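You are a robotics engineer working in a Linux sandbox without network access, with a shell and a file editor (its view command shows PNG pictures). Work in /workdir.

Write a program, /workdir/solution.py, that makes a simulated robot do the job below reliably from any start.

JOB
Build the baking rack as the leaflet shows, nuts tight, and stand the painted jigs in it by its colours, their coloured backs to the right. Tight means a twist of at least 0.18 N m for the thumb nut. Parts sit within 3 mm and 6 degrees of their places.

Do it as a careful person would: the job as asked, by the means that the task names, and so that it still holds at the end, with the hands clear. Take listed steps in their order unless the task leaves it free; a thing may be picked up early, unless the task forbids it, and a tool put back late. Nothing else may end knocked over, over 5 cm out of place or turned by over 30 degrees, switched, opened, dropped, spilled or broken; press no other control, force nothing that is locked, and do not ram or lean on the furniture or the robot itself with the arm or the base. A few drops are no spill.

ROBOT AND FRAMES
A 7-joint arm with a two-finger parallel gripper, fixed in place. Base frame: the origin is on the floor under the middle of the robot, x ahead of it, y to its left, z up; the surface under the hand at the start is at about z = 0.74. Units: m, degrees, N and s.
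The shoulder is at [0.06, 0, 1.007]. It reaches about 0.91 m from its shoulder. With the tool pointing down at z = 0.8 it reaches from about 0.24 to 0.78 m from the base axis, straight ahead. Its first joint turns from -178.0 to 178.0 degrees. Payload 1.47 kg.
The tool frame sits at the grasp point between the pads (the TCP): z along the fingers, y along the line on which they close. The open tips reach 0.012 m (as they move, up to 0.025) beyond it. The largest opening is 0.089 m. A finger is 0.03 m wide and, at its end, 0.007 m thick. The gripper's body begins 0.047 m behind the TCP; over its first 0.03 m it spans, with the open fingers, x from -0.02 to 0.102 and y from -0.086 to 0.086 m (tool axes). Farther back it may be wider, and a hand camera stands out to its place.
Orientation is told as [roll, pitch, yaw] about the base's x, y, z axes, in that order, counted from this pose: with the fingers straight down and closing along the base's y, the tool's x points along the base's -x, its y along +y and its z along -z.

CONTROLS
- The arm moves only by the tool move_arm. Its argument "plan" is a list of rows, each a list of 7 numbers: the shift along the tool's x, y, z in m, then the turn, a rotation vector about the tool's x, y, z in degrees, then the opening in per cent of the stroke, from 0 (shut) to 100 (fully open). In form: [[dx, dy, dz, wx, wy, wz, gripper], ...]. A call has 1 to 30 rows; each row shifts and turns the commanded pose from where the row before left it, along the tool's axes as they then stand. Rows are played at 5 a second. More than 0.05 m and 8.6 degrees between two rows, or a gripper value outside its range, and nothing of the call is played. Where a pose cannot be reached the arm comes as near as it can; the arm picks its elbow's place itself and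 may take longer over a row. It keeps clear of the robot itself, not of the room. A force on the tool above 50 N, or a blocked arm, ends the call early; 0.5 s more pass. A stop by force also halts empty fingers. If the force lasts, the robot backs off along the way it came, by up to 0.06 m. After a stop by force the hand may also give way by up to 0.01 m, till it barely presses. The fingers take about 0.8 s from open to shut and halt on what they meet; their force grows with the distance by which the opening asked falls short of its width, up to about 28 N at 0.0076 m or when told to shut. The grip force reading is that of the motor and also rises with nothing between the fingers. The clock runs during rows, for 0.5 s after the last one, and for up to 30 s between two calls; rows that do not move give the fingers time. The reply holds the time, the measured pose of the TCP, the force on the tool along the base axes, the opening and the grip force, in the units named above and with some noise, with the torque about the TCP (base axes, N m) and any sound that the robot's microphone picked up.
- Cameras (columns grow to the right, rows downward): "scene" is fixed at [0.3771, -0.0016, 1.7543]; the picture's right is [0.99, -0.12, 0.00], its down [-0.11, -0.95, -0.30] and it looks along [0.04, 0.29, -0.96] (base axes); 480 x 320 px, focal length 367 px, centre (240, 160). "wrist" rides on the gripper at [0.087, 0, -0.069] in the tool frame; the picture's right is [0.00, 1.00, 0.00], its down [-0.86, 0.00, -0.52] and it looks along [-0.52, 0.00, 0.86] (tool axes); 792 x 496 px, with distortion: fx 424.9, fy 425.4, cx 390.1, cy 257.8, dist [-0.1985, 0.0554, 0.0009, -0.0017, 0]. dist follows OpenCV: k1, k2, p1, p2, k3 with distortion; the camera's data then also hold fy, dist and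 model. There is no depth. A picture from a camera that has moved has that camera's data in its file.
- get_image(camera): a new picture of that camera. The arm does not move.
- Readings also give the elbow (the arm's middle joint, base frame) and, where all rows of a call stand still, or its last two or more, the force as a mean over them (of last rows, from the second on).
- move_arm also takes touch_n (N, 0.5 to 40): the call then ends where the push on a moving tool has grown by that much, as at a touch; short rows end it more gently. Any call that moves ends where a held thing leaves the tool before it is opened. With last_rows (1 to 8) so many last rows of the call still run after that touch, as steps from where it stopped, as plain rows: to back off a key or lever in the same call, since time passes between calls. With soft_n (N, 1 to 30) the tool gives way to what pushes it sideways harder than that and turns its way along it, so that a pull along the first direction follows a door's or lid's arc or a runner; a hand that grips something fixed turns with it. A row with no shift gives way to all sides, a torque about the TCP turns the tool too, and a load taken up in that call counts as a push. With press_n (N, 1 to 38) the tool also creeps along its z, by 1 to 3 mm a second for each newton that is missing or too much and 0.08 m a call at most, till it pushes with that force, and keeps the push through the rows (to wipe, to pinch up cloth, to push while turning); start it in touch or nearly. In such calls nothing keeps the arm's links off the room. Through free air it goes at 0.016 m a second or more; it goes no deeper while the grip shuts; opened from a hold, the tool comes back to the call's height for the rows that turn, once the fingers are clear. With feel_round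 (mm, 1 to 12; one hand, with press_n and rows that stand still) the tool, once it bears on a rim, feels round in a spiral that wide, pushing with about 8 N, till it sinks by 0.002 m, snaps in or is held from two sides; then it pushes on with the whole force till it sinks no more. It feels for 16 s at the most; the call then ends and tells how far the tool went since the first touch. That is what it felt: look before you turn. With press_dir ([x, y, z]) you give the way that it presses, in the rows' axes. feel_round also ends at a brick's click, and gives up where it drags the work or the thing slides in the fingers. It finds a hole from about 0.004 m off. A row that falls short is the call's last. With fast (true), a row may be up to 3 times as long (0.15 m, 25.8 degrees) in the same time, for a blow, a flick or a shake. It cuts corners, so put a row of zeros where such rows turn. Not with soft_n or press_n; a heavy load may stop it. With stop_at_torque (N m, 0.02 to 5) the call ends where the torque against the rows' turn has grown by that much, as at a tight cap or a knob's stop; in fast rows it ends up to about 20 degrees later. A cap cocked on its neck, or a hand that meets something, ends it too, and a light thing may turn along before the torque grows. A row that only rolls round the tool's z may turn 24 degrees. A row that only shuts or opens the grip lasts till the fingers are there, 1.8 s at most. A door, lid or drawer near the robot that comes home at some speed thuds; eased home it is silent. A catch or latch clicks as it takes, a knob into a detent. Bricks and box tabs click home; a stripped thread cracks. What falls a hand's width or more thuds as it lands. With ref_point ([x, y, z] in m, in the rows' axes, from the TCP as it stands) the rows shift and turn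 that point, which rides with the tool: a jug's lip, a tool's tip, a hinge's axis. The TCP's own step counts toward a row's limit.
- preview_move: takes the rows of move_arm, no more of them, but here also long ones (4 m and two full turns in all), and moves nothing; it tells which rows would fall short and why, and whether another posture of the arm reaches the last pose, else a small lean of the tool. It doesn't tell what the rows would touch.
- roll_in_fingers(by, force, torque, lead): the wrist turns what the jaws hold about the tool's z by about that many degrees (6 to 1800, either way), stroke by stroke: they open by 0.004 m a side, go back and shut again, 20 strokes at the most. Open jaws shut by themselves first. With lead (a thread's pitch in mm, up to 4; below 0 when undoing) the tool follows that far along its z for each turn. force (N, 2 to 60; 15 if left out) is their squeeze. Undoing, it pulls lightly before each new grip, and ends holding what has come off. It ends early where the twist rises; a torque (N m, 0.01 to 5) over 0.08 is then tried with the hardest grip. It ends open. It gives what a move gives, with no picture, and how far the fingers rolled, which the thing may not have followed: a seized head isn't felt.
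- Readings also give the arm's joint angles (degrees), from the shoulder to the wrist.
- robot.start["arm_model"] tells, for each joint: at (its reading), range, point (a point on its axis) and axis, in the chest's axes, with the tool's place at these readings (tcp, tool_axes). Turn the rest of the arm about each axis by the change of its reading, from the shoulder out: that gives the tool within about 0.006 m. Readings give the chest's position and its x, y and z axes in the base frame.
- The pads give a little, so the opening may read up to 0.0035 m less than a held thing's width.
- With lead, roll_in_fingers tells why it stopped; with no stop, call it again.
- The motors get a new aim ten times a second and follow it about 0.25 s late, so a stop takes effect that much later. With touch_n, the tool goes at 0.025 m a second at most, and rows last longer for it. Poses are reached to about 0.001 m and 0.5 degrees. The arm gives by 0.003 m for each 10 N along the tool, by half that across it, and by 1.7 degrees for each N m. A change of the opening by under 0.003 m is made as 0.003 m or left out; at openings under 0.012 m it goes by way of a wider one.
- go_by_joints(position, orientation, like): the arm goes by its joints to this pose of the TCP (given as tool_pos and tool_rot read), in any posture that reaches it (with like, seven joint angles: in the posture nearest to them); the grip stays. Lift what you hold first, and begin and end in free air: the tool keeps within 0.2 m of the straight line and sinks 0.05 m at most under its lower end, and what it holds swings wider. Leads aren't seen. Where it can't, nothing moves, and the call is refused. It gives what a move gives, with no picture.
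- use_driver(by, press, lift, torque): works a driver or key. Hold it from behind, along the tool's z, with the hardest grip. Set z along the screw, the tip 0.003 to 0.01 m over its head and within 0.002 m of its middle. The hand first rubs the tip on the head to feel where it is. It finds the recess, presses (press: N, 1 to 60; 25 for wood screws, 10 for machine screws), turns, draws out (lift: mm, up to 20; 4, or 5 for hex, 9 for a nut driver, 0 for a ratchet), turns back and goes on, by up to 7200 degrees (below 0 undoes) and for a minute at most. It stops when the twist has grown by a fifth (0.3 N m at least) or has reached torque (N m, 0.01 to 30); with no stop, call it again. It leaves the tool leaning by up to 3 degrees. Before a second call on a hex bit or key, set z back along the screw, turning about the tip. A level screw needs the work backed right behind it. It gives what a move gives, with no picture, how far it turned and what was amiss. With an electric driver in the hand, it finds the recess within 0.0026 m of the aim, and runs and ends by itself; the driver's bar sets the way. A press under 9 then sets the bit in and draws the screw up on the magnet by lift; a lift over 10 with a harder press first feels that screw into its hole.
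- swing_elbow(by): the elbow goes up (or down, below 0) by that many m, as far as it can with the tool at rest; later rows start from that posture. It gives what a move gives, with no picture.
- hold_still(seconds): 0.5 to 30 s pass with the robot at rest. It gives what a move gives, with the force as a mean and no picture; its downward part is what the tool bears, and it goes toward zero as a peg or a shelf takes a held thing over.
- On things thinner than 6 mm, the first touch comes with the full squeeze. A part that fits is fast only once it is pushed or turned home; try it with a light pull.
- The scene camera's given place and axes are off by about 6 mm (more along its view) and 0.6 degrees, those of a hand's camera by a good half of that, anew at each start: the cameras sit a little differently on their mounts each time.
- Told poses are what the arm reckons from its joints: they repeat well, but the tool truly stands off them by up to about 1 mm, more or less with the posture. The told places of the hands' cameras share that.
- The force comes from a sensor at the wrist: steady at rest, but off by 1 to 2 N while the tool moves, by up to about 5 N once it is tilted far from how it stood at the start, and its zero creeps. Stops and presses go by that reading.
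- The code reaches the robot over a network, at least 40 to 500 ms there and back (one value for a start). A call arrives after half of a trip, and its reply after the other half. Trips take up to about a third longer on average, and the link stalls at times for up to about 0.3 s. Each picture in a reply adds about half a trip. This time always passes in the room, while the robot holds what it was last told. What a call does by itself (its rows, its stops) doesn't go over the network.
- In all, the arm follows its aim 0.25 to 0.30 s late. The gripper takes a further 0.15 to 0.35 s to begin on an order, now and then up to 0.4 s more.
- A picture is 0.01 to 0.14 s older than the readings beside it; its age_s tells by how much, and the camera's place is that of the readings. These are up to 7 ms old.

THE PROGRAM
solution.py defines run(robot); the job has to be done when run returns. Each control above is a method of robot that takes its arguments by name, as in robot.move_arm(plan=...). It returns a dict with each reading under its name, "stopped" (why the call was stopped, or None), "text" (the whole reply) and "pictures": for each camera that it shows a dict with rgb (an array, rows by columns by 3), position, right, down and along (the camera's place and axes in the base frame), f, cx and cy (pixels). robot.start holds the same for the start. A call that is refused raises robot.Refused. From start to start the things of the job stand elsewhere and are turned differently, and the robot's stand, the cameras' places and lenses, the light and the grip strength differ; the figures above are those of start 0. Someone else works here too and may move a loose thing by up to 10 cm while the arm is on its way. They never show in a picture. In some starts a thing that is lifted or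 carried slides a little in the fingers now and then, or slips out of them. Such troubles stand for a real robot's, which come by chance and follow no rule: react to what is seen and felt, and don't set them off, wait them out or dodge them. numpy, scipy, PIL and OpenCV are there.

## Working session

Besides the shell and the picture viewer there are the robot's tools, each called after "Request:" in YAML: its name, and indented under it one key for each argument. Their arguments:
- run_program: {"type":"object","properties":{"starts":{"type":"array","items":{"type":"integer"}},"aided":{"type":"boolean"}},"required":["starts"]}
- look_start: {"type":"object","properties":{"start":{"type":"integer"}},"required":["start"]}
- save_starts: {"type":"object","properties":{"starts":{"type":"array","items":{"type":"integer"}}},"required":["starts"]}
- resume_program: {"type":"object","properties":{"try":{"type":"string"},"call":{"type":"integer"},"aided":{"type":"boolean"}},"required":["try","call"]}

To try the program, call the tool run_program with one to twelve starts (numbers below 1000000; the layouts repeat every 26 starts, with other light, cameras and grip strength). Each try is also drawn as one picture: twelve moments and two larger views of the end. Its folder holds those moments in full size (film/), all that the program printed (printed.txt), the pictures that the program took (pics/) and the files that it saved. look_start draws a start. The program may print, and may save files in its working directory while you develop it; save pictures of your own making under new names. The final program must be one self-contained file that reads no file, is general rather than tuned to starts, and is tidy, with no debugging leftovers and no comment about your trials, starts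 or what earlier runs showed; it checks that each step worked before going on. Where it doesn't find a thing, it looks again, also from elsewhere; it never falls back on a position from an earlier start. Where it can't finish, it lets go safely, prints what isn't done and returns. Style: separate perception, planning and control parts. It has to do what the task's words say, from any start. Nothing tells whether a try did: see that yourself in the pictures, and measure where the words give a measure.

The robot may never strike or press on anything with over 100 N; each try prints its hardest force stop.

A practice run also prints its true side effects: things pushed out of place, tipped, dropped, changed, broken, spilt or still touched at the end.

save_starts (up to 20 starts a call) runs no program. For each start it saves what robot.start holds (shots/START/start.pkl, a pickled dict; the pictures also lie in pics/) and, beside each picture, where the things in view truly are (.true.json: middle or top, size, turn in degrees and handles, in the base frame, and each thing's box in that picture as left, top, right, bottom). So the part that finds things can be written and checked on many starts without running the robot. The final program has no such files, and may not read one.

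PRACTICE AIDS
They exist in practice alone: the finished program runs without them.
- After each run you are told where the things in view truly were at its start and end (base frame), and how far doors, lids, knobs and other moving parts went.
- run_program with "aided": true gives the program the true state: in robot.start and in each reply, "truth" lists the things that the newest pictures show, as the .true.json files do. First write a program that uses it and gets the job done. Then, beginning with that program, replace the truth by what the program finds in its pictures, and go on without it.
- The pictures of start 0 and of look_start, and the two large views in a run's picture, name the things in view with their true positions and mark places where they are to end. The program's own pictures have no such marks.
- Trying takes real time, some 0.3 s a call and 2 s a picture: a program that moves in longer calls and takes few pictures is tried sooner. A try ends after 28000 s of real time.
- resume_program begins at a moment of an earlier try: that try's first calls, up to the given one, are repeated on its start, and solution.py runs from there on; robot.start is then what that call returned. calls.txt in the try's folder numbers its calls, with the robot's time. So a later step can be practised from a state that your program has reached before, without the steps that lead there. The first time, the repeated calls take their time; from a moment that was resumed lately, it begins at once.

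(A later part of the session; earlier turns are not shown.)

```bash
cd /workdir; ls -la . src; tail -5 train1.log; ps aux | grep train | head
```

```text
.:
total 1848
drwxr-xr-x 10 agent agent   4096 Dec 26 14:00 .
drwxr-xr-x 22 root  root    4096 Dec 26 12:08 ..
-rw-r--r--  1 agent agent      9 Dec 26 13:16 NET
drwxr-xr-x  2 agent agent   4096 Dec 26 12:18 __pycache__
-rw-r--r--  1 agent agent 734942 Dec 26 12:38 ba.pkl
-rw-r--r--  1 agent agent   3962 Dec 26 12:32 ba.py
-rw-r--r--  1 agent agent   3437 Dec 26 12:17 base.py
-rw-r--r--  1 agent agent   1084 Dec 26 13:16 build.py
drwxr-xr-x  2 agent agent  16384 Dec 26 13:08 data
-rw-r--r--  1 agent agent   1703 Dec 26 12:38 ds.py
-rw-r--r--  1 agent agent  14128 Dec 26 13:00 eng.py
-rw-r--r--  1 agent agent   3169 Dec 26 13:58 exlib.py
-rw-r--r--  1 agent agent   4100 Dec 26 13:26 exp1.py
-rw-r--r--  1 agent agent    612 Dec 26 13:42 exp2.py
-rw-r--r--  1 agent agent   4656 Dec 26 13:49 exp3.py
-rw-r--r--  1 agent agent   5546 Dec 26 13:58 exp4.py
-rw-r--r--  1 agent agent  98381 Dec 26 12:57 fit1.pkl
-rw-r--r--  1 agent agent 121696 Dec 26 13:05 fit2.pkl
-rw-r--r--  1 agent agent   3867 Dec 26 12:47 fitall.py
-rw-r--r--  1 agent agent   3169 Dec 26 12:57 fitrest.py
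-rw-r--r--  1 agent agent   3377 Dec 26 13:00 fitrest2.py
-rw-r--r--  1 agent agent   1373 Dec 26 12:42 jigfit.py
-rw-r--r--  1 agent agent    575 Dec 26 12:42 jp.pkl
-rw-r--r--  1 agent agent    575 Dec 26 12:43 jp2.pkl
-rw-r--r--  1 agent agent    575 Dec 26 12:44 jp3.pkl
-rw-r--r--  1 agent agent   2249 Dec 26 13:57 labels.py
-rw-r--r--  1 agent agent    520 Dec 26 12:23 mont.py
-rw-r--r--  1 agent agent 193565 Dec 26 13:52 net0.pkl
-rw-r--r--  1 agent agent 193565 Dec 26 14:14 net1.pkl
-rw-r--r--  1 agent agent   2986 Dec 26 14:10 offplan.py
drwxr-xr-x  2 agent agent   4096 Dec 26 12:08 pics
-rw-r--r--  1 agent agent  42081 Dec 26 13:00 rest.pkl
drwxr-xr-x 40 agent agent   4096 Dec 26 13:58 runs
-rw-r--r--  1 agent agent   1282 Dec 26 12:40 shape1.py
drwxr-xr-x 28 agent agent   4096 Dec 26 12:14 shots
-rw-r--r--  1 agent agent 139953 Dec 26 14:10 sol.py
-rw-r--r--  1 agent agent 130307 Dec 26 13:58 solution.py
drwxr-xr-x  2 agent agent   4096 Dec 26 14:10 src
drwxr-xr-x  3 agent agent   4096 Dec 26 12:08 start0
-rw-r--r--  1 agent agent    481 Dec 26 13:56 t.py
-rw-r--r--  1 agent agent    218 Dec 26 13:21 t2.py
-rw-r--r--  1 agent agent    831 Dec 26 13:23 t3.py
-rw-r--r--  1 agent agent    732 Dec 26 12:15 tab.py
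-rw-r--r--  1 agent agent    887 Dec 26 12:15 tab2.py
-rw-r--r--  1 agent agent   7217 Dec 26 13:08 train.py
-rw-r--r--  1 agent agent    444 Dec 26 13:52 train0.log
-rw-r--r--  1 agent agent    178 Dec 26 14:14 train1.log
drwxr-xr-x  2 agent agent   4096 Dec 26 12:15 v
-rw-r--r--  1 agent agent    356 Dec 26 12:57 vis.py

src:
total 108
drwxr-xr-x  2 agent agent  4096 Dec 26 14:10 .
drwxr-xr-x 10 agent agent  4096 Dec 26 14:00 ..
-rw-r--r--  1 agent agent   679 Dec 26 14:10 00_head.py
-rw-r--r--  1 agent agent  2136 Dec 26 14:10 10_geometry.py
-rw-r--r--  1 agent agent 13687 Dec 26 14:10 20_shapes.py
-rw-r--r--  1 agent agent  3850 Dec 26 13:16 30_labeller.py
-rw-r--r--  1 agent agent 10562 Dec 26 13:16 35_views.py
-rw-r--r--  1 agent agent 10020 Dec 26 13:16 40_search.py
-rw-r--r--  1 agent agent 12524 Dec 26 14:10 50_reach.py
-rw-r--r--  1 agent agent 12561 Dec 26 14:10 55_grasps.py
-rw-r--r--  1 agent agent  8498 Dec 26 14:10 57_moves.py
-rw-r--r--  1 agent agent  2851 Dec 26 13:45 60_arm.py
3758 0.13 0.7258 5.19
4657 0.17 0.7254 1.12
5572 0.2 0.7144 3.75
6302 0.23 0.7058 1.38
6919 0.27 0.7091 2.4
agent     3595  0.0  0.0   4320  2612 ?        S    14:14   0:00 grep train
```

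```bash
cd /workdir; cat src/00_head.py src/10_geometry.py src/20_shapes.py
```

```text
"""Builds the baking rack and stands the painted jigs in it.

Perception: a small network labels the pixels of the wrist camera's pictures, and models of the
parts are fitted to the labelled regions.
Planning: grasps, places and routes are enumerated and tried against the arm's reach and the things
that were seen.
Control: guarded moves pick each part up, seat it and check the result.

Lengths are in metres unless they are marked as millimetres; angles are in degrees. A pose is a
4 x 4 matrix.
"""

import base64
import functools
import itertools
from dataclasses import dataclass, field, replace

import cv2
import numpy as np
from scipy.spatial.transform import Rotation

# ======================================================================================
# Geometry
# ======================================================================================

MM = 1e-3
X, Y, Z = np.eye(3)
TOOL_DOWN = np.diag([-1.0, 1.0, -1.0])      # the tool's axes at roll = pitch = yaw = 0


def unit(v):
    v = np.asarray(v, float)
    return v / np.maximum(np.linalg.norm(v, axis=-1, keepdims=True), 1e-12)


def rot(axis, degrees):
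    return cv2.Rodrigues(unit(axis) * np.radians(degrees))[0]


def rotvec(R):
    return Rotation.from_matrix(R).as_rotvec()


def turn_onto(a, b):
    """The least rotation that takes the direction a to the direction b."""
    return rot(np.cross(a, b), angle_between(a, b))


def pose(R=None, p=(0, 0, 0)):
    T = np.eye(4)
    if R is not None:
        T[:3, :3] = R
    T[:3, 3] = p
    return T


def flat_pose(x, y, z, yaw):
    return pose(rot(Z, yaw), (x, y, z))


def inverse(T):
    return pose(T[:3, :3].T, -T[:3, :3].T @ T[:3, 3])


def apply(T, points):
    return np.asarray(points) @ T[:3, :3].T + T[:3, 3]


def shifted(T, offset):
    return pose(T[:3, :3], T[:3, 3] + offset)


def twist(step):
    """The small motion (shift, rotation vector) as a pose."""
    return pose(cv2.Rodrigues(np.array(step[3:6], float))[0], step[:3])


def axes_from(z, x):
    """The rotation whose z axis is z and whose x axis is as near to x as can be."""
    z = unit(z)
    y = unit(np.cross(z, x))
    return np.column_stack([np.cross(y, z), y, z])


def angle_between(a, b):
    return np.degrees(np.arccos(np.clip(unit(a) @ unit(b), -1, 1)))


def heading(v):
    return np.degrees(np.arctan2(v[1], v[0]))


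def direction(degrees):
    return np.array([np.cos(np.radians(degrees)), np.sin(np.radians(degrees)), 0.0])


def distance(a, b):
    return float(np.linalg.norm(np.asarray(a) - b))


def turn_between(A, B):
    return np.degrees(np.linalg.norm(rotvec(A[:3, :3].T @ B[:3, :3])))


def blend(A, B, share):
    turn = Rotation.from_rotvec(share * rotvec(A[:3, :3].T @ B[:3, :3])).as_matrix()
    return pose(A[:3, :3] @ turn, A[:3, 3] + share * (B[:3, 3] - A[:3, 3]))
# ======================================================================================
# Models of the things (dimensions in millimetres)
# ======================================================================================

# What a pixel can show, one bit each.
(FLOOR, TABLE, WOOD, PAPER, PLATE, HOLDER_TOP, BAR_TOP, FLANK, HOLE, STUD, BRASS, BRASS_END, KNURL,
 NUT_TOP, BELLY, EYE, WIRE, BLUE, BRONZE, PINK, GREEN, FINGER) = (1 << bit for bit in range(22))
COLOURS = {"blue": BLUE, "bronze": BRONZE, "pink": PINK, "green": GREEN}
PAINT = BLUE | BRONZE | PINK | GREEN

PLATE_HEIGHT = 8
STUD_X = 106
BAR_HEIGHT, EAR_THICKNESS, BAR_WIDTH = 28, 10, 18
BAR_SLOTS = (-72, -36, 0, 36, 72)
HOLDER_HEIGHT = 30
HOLDER_SLOTS = tuple(itertools.product((-22, 22), (-92, -46, 0, 46, 92)))
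NUT_HEIGHT, NUT_WIDTH = 15, 25
SPACER_WIDTH = 14
JIG_THICKNESS = 12
JIG_HEAD = np.array([-4.5, 0, 23]) * MM          # where a jig's head is thickest
JIG_HOOK = np.array([4, 0, -38.5]) * MM          # the lowest point of its hook
JIG_IN_SLOT = pose(rot(Y, -7), np.array([-8.5, 0, 14]) * MM)   # seen from the mouth of the slot
JIG_ENTERING = pose(rot(Y, -4), np.array([-6, 0, 14]) * MM)    # with its hook in the slot's middle


def circle(radius, z, centre=(0, 0), count=20):
    angles = np.arange(count) * 2 * np.pi / count
    return np.column_stack([centre[0] + radius * np.cos(angles),
                            centre[1] + radius * np.sin(angles), np.full(count, z)])


def rectangle(half_x, half_y, z, centre=(0, 0)):
    return np.array([[centre[0] + a * half_x, centre[1] + b * half_y, z]
                     for a, b in ((1, -1), (1, 1), (-1, 1), (-1, -1))], float)


def spread_over(quads, spacing):
    """Points all over four-cornered faces, about `spacing` apart."""
    points = []
    for a, b, c, d in quads:
        u, v = (np.linspace(0, 1, int(max(distance(p, q), distance(r, s)) / spacing) + 2)[:, None]
                for p, q, r, s in ((a, b, d, c), (a, d, b, c)))
        near, far = a + u * (b - a), d + u * (c - d)
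        points.append((near + v[:, None] * (far - near)).reshape(-1, 3))
    return np.vstack(points)


def thinned(points, spacing):
    cells = np.round(points / spacing).astype(int) @ (1, 1 << 16, 1 << 32)
    return points[np.unique(cells, return_index=True)[1]]


class Shape:
    """A surface of labelled faces. The labels in `body` together make up its silhouette."""

    def __init__(self, name, body=0):
        self.name, self.body = name, body
        self.faces, self.face_labels, self.edges = [], [], []
        self.boxes = []                           # (pose, half sizes) of its large blocks
        self.wire = np.zeros((0, 3))

    def loft(self, rings, labels):
        """Joins rings that run anticlockwise, from the bottom to the top."""
        rings = np.array(rings, float) * MM
        rows, count = len(rings) - 1, rings.shape[1]
        labels = np.broadcast_to(np.reshape(labels, (rows, -1)), (rows, count))
        onward = np.roll(rings, -1, axis=1)
        quads = np.stack([rings[:-1], onward[:-1], onward[1:], rings[1:]], axis=2)
        normals = unit(np.cross(quads[:, :, 2] - quads[:, :, 0], quads[:, :, 3] - quads[:, :, 1]))
        self.faces += list(quads.reshape(-1, 4, 3))
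        self.face_labels += list(labels.ravel())

        def side(i, j):
            return normals[i, j], labels[i, j], quads[i, j].mean(axis=0)

        for i, j in itertools.product(range(rows), range(count)):
            self.edges.append((rings[i, j], rings[i + 1, j], side(i, j), side(i, j - 1)))
            if i:
                self.edges.append((rings[i, j], onward[i, j], side(i, j), side(i - 1, j)))
        return self

    def block(self, half_x, half_y, bottom, top, top_label, side_label=0):
        self.solid((0, 0, (bottom + top) / 2), (half_x, half_y, (top - bottom) / 2))
        return self.loft([rectangle(0, 0, bottom), rectangle(half_x, half_y, bottom),
                          rectangle(half_x, half_y, top), rectangle(0, 0, top)],
                         [side_label, side_label, top_label])

    def solid(self, centre, half_sizes, turn=None):
        self.boxes.append((pose(turn, np.array(centre) * MM), np.array(half_sizes) * MM))
        return self

    def lathe(self, profile, labels, centre=(0, 0), count=20):
        return self.loft([circle(radius, z, centre, count) for radius, z in profile], labels)

    def patch(self, rim, label, hole=False):
        """A flat outline that has `label` inside it or, if it is a hole, around it."""
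        rim = np.array(rim, float) * MM
        middle = rim.mean(axis=0)
        normal = unit(np.cross(rim[1] - rim[0], rim[2] - rim[1]))
        for a, b in zip(rim, np.roll(rim, -1, axis=0)):
            toward = a + b - middle if hole else middle
            self.edges.append((a, b, (normal, label, toward), (normal, 0, toward)))
        return self

    def finish(self, spacing):
        """Samples the edges for fitting, the faces for searching and both for collision checks."""
        starts, ends = (np.array([edge[k] for edge in self.edges]) for k in (0, 1))
        normals, labels, middles = (np.array([[edge[2][k], edge[3][k]] for edge in self.edges])
                                    for k in range(3))
        counts = np.ceil(np.linalg.norm(ends - starts, axis=1) / (spacing * MM) - 1e-6).astype(int)
        index = np.repeat(np.arange(len(counts)), counts)
        shares = np.concatenate([(np.arange(n) + 0.5) / n for n in counts if n])
        self.points = starts[index] + (ends - starts)[index] * shares[:, None]
        self.tangents = unit(ends - starts)[index]
        self.normals, self.labels = normals[index], labels[index]
        self.inward = unit(middles[index] - self.points[:, None])

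        self.skin = thinned(np.vstack([spread_over(self.faces, spacing * 0.6 * MM), self.wire]), MM)

        faces, rng = np.array(self.faces), np.random.default_rng(0)
        areas = np.cross(faces[:, 2] - faces[:, 0], faces[:, 3] - faces[:, 1])
        sizes = np.cumsum(np.linalg.norm(areas, axis=1))
        index = np.searchsorted(sizes, (np.arange(100) + 0.5) / 100 * sizes[-1])
        self.marks = np.einsum("nk,nki->ni", rng.dirichlet(np.ones(4), 100), faces[index])
        self.mark_normals, self.mark_labels = unit(areas[index]), np.array(self.face_labels)[index]
        return self

    def outline(self, eye):
        """The edge samples at which a region ends, seen from `eye`.

        Gives their points, their tangents, the directions into the region and its labels."""
        facing = np.einsum("nki,ni->nk", self.normals, unit(eye - self.points))
        side = np.argmax(np.where(self.labels != 0, facing, -1), axis=1)
        index = np.arange(len(side))
        labels, near, far = self.labels[index, side], facing[index, side], facing[index, 1 - side]
        silhouette = (near > 0) & (far <= 0)
        border = (near > 0.15) & (far > 0) & (self.labels[:, 0] != self.labels[:, 1])
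        keep = (silhouette | border) & (labels != 0)
        labels = np.where(silhouette & ((labels & self.body) != 0), self.body, labels)
        along = np.diff(self.wire, axis=0)
        return (np.vstack([self.points[keep], self.wire[1:] - along / 2]),
                np.vstack([self.tangents[keep], unit(along)]),
                np.vstack([self.inward[index, side][keep], np.tile([0.6, 0.8, 0], (len(along), 1))]),
                np.concatenate([labels[keep], np.full(len(along), WIRE)]))


def make_stand():
    """x runs to the right and y to the rear, where the long studs are."""
    shape = Shape("stand").block(124.8, 62.3, 0, 7.7, PLATE)
    for x, (y, top) in itertools.product((-STUD_X, STUD_X), ((36, 78), (-36, 52.2))):
        shape.lathe([(2.9, 8), (2.9, top - 1), (1.9, top), (0, top)], [STUD] * 3, (x, y), 10)
    return shape.finish(3)


def make_bar():
    shape = Shape("bar").block(118, 9.1, BAR_HEIGHT - EAR_THICKNESS, BAR_HEIGHT, BAR_TOP)
    shape.block(92.5, 9.1, 0, BAR_HEIGHT - EAR_THICKNESS, 0)
    for x in (-STUD_X, STUD_X):
        shape.patch(circle(3.45, BAR_HEIGHT, (x, 0), 12), BAR_TOP, hole=True)
    for x in BAR_SLOTS:
        shape.patch(rectangle(12, 2.9, BAR_HEIGHT, (x, 0)), BAR_TOP, hole=True)
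    return shape.finish(3)


def make_holder():
    shape = Shape("holder").block(43.1, 110.1, 0, 30.2, HOLDER_TOP)
    for centre in HOLDER_SLOTS:
        shape.patch(rectangle(12, 2.9, 30.2, centre), HOLDER_TOP, hole=True)
    return shape.finish(3)


def make_peg_board():
    shape = Shape("peg board", WOOD).block(53, 114.5, 0, 12, WOOD, WOOD)
    for centre in itertools.product((-25, 25), (-84, -28, 28, 84)):
        shape.lathe([(2.5, 12), (2.5, 19), (0, 19)], [0, 0], centre, 6)
    return shape.finish(3)


def make_other_board():
    """The board of the other job; what stands on it counts as one block."""
    shape = Shape("other board", WOOD).block(64, 125.5, 0, 12, WOOD, WOOD)
    return shape.block(48, 108, 12, 55, 0).finish(3)


def make_leaflet():
    """Its foot lies along x, and it leans back toward y."""
    lean = rot(X, 60)
    sheet = rectangle(210, 150, 0, (0, 156)) @ lean.T
    shape = Shape("leaflet").patch(sheet, PAPER).loft([sheet, sheet * 0 + sheet.mean(axis=0)], [0])
    return shape.solid(lean @ (0, 156, -3), (211, 156, 3), lean).finish(6)


def make_spacer(name, length):
    end = length / 2 - 0.2
    profile = [(0, -end), (3.2, -end), (7.05, -end), (7.05, end), (3.2, end), (0, end)]
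    shape = Shape(name, BRASS | BRASS_END | HOLE)
    shape.length = length
    return shape.lathe(profile, [HOLE, BRASS_END, BRASS, BRASS_END, HOLE]).finish(2)


def make_nut():
    profile = [(0, -7.4), (2.9, -7.4), (7, -7.4), (7, -2.1), (12.1, -2.1), (12.4, -1.5),
               (12.4, 6.8), (12.1, 7.4), (2.9, 7.4), (0, 7.4)]
    shape = Shape("nut", KNURL | NUT_TOP | HOLE)
    shape.length = NUT_HEIGHT
    return shape.lathe(profile, [HOLE] + [KNURL] * 6 + [NUT_TOP, HOLE], count=24).finish(2.5)


def make_jig():
    """z runs from the hook to the nose, x from the white belly to the coloured back."""
    sections = [                                 # z, back, belly, half thickness, paint line
        (-8.2, -4.2, -4.2, 0, -4.2), (-8.2, -2.1, -6.3, 2.1, -4.2), (-6.7, -1.3, -7.1, 2.9, -4.2),
        (-0.5, -1.4, -7, 2.8, -4.2), (0.5, -0.9, -7.5, 3, -4.2), (5, 1.8, -10.3, 4.3, -4.6),
        (10, 3.55, -12.6, 5.4, -5.3), (16, 5, -14.7, 5.9, -5.8), (22, 6.2, -15.4, 6.1, -5.9),
        (27, 7.05, -14.2, 6, -5.1), (31, 7, -11.5, 5.4, -3.5), (35, 6.6, -6.8, 4.2, -0.8),
        (38.3, 5.2, -1.3, 2.2, 2.4), (40, 3.25, 3.25, 0, 3.25)]
    rings = []
    for z, back, belly, thickness, line in sections:
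        middle, half = (back + belly) / 2, (back - belly) / 2
        edge = np.arccos((line - middle) / max(half, 1e-3))
        angles = np.concatenate([np.linspace(-edge, edge, 11)[:-1],
                                 np.linspace(edge, 2 * np.pi - edge, 11)[:-1]])
        rings.append(np.column_stack([middle + half * np.cos(angles), thickness * np.sin(angles),
                                      np.full(20, z)]))
    labels = np.full((len(rings) - 1, 20), PAINT)
    labels[4:, 10:] = BELLY
    shape = Shape("jig", PAINT | BELLY | EYE).loft(rings, labels)
    for turn in (-90, 90):
        shape.patch(circle(3.4, 5.9, count=10) @ rot(X, turn).T + (0, 0, 28.9), EYE)
    bend = np.radians(np.linspace(180, 360, 12))
    shape.wire = MM * np.vstack([
        np.linspace((-4.2, 0, -9), (-4.4, 0, -29.5), 10)[:-1],
        np.column_stack([4 + 8.4 * np.cos(bend), 0 * bend, -29.5 + 8.4 * np.sin(bend)]),
        np.linspace((12.4, 0, -29.5), (12.4, 0, -15), 7)[1:]])
    return shape.finish(2.5)


def fingertip(opening):
    """How far the fingers reach beyond the TCP."""
    return float(np.interp(opening, (0.02, 0.03, 0.04, 0.053, 0.07, 0.089),
                           (0.025, 0.0246, 0.0237, 0.0217, 0.018, 0.012)))


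def make_open_fingers():
    """The tips of the fully opened fingers, in the tool's frame."""
    shape = Shape("fingers", FINGER)
    for side in (0, 180):
        rings = [rectangle(half, depth, y, (0, -middle)) @ (rot(Z, side) @ rot(X, -90)).T
                 for half, depth, middle, y in ((0, 0, -7, 44.4), (14.3, 17, -6.8, 44.4),
                                                (14.7, 17, -6.1, 46.6), (14.7, 17, -6.1, 52.2),
                                                (0, 0, -7, 52.2))]
        shape.loft(rings, [FINGER] * 4)
    shape.edges = [edge for edge in shape.edges if max(edge[0][2], edge[1][2]) > 0]
    return shape.finish(1.5)


STAND, BAR, HOLDER, PEG_BOARD = make_stand(), make_bar(), make_holder(), make_peg_board()
OTHER_BOARD, LEAFLET, OPEN_FINGERS = make_other_board(), make_leaflet(), make_open_fingers()
LONG_SPACER, SHORT_SPACER = make_spacer("long spacer", 50), make_spacer("short spacer", 24)
NUT, JIG = make_nut(), make_jig()
SMALL_PARTS = (LONG_SPACER, SHORT_SPACER, NUT, JIG)


@dataclass(eq=False)
class Thing:
    shape: Shape
    pose: np.ndarray
    colour: str = ""
    views: list = field(default_factory=list)     # the pictures that show it where it now is
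    quality: float = 1.0                          # of its fit to them
    handled: int = 0                              # how often the hand has moved it
    built_in: bool = False

    @property
    def name(self):
        return f"{self.colour} {self.shape.name}".strip()

    @property
    def centre(self):
        return apply(self.pose, JIG_HEAD) if self.shape is JIG else self.pose[:3, 3]

    @property
    def skin(self):
        return apply(self.pose, self.shape.skin)

    @property
    def boxes(self):
        return [(self.pose @ place, half) for place, half in self.shape.boxes]
```

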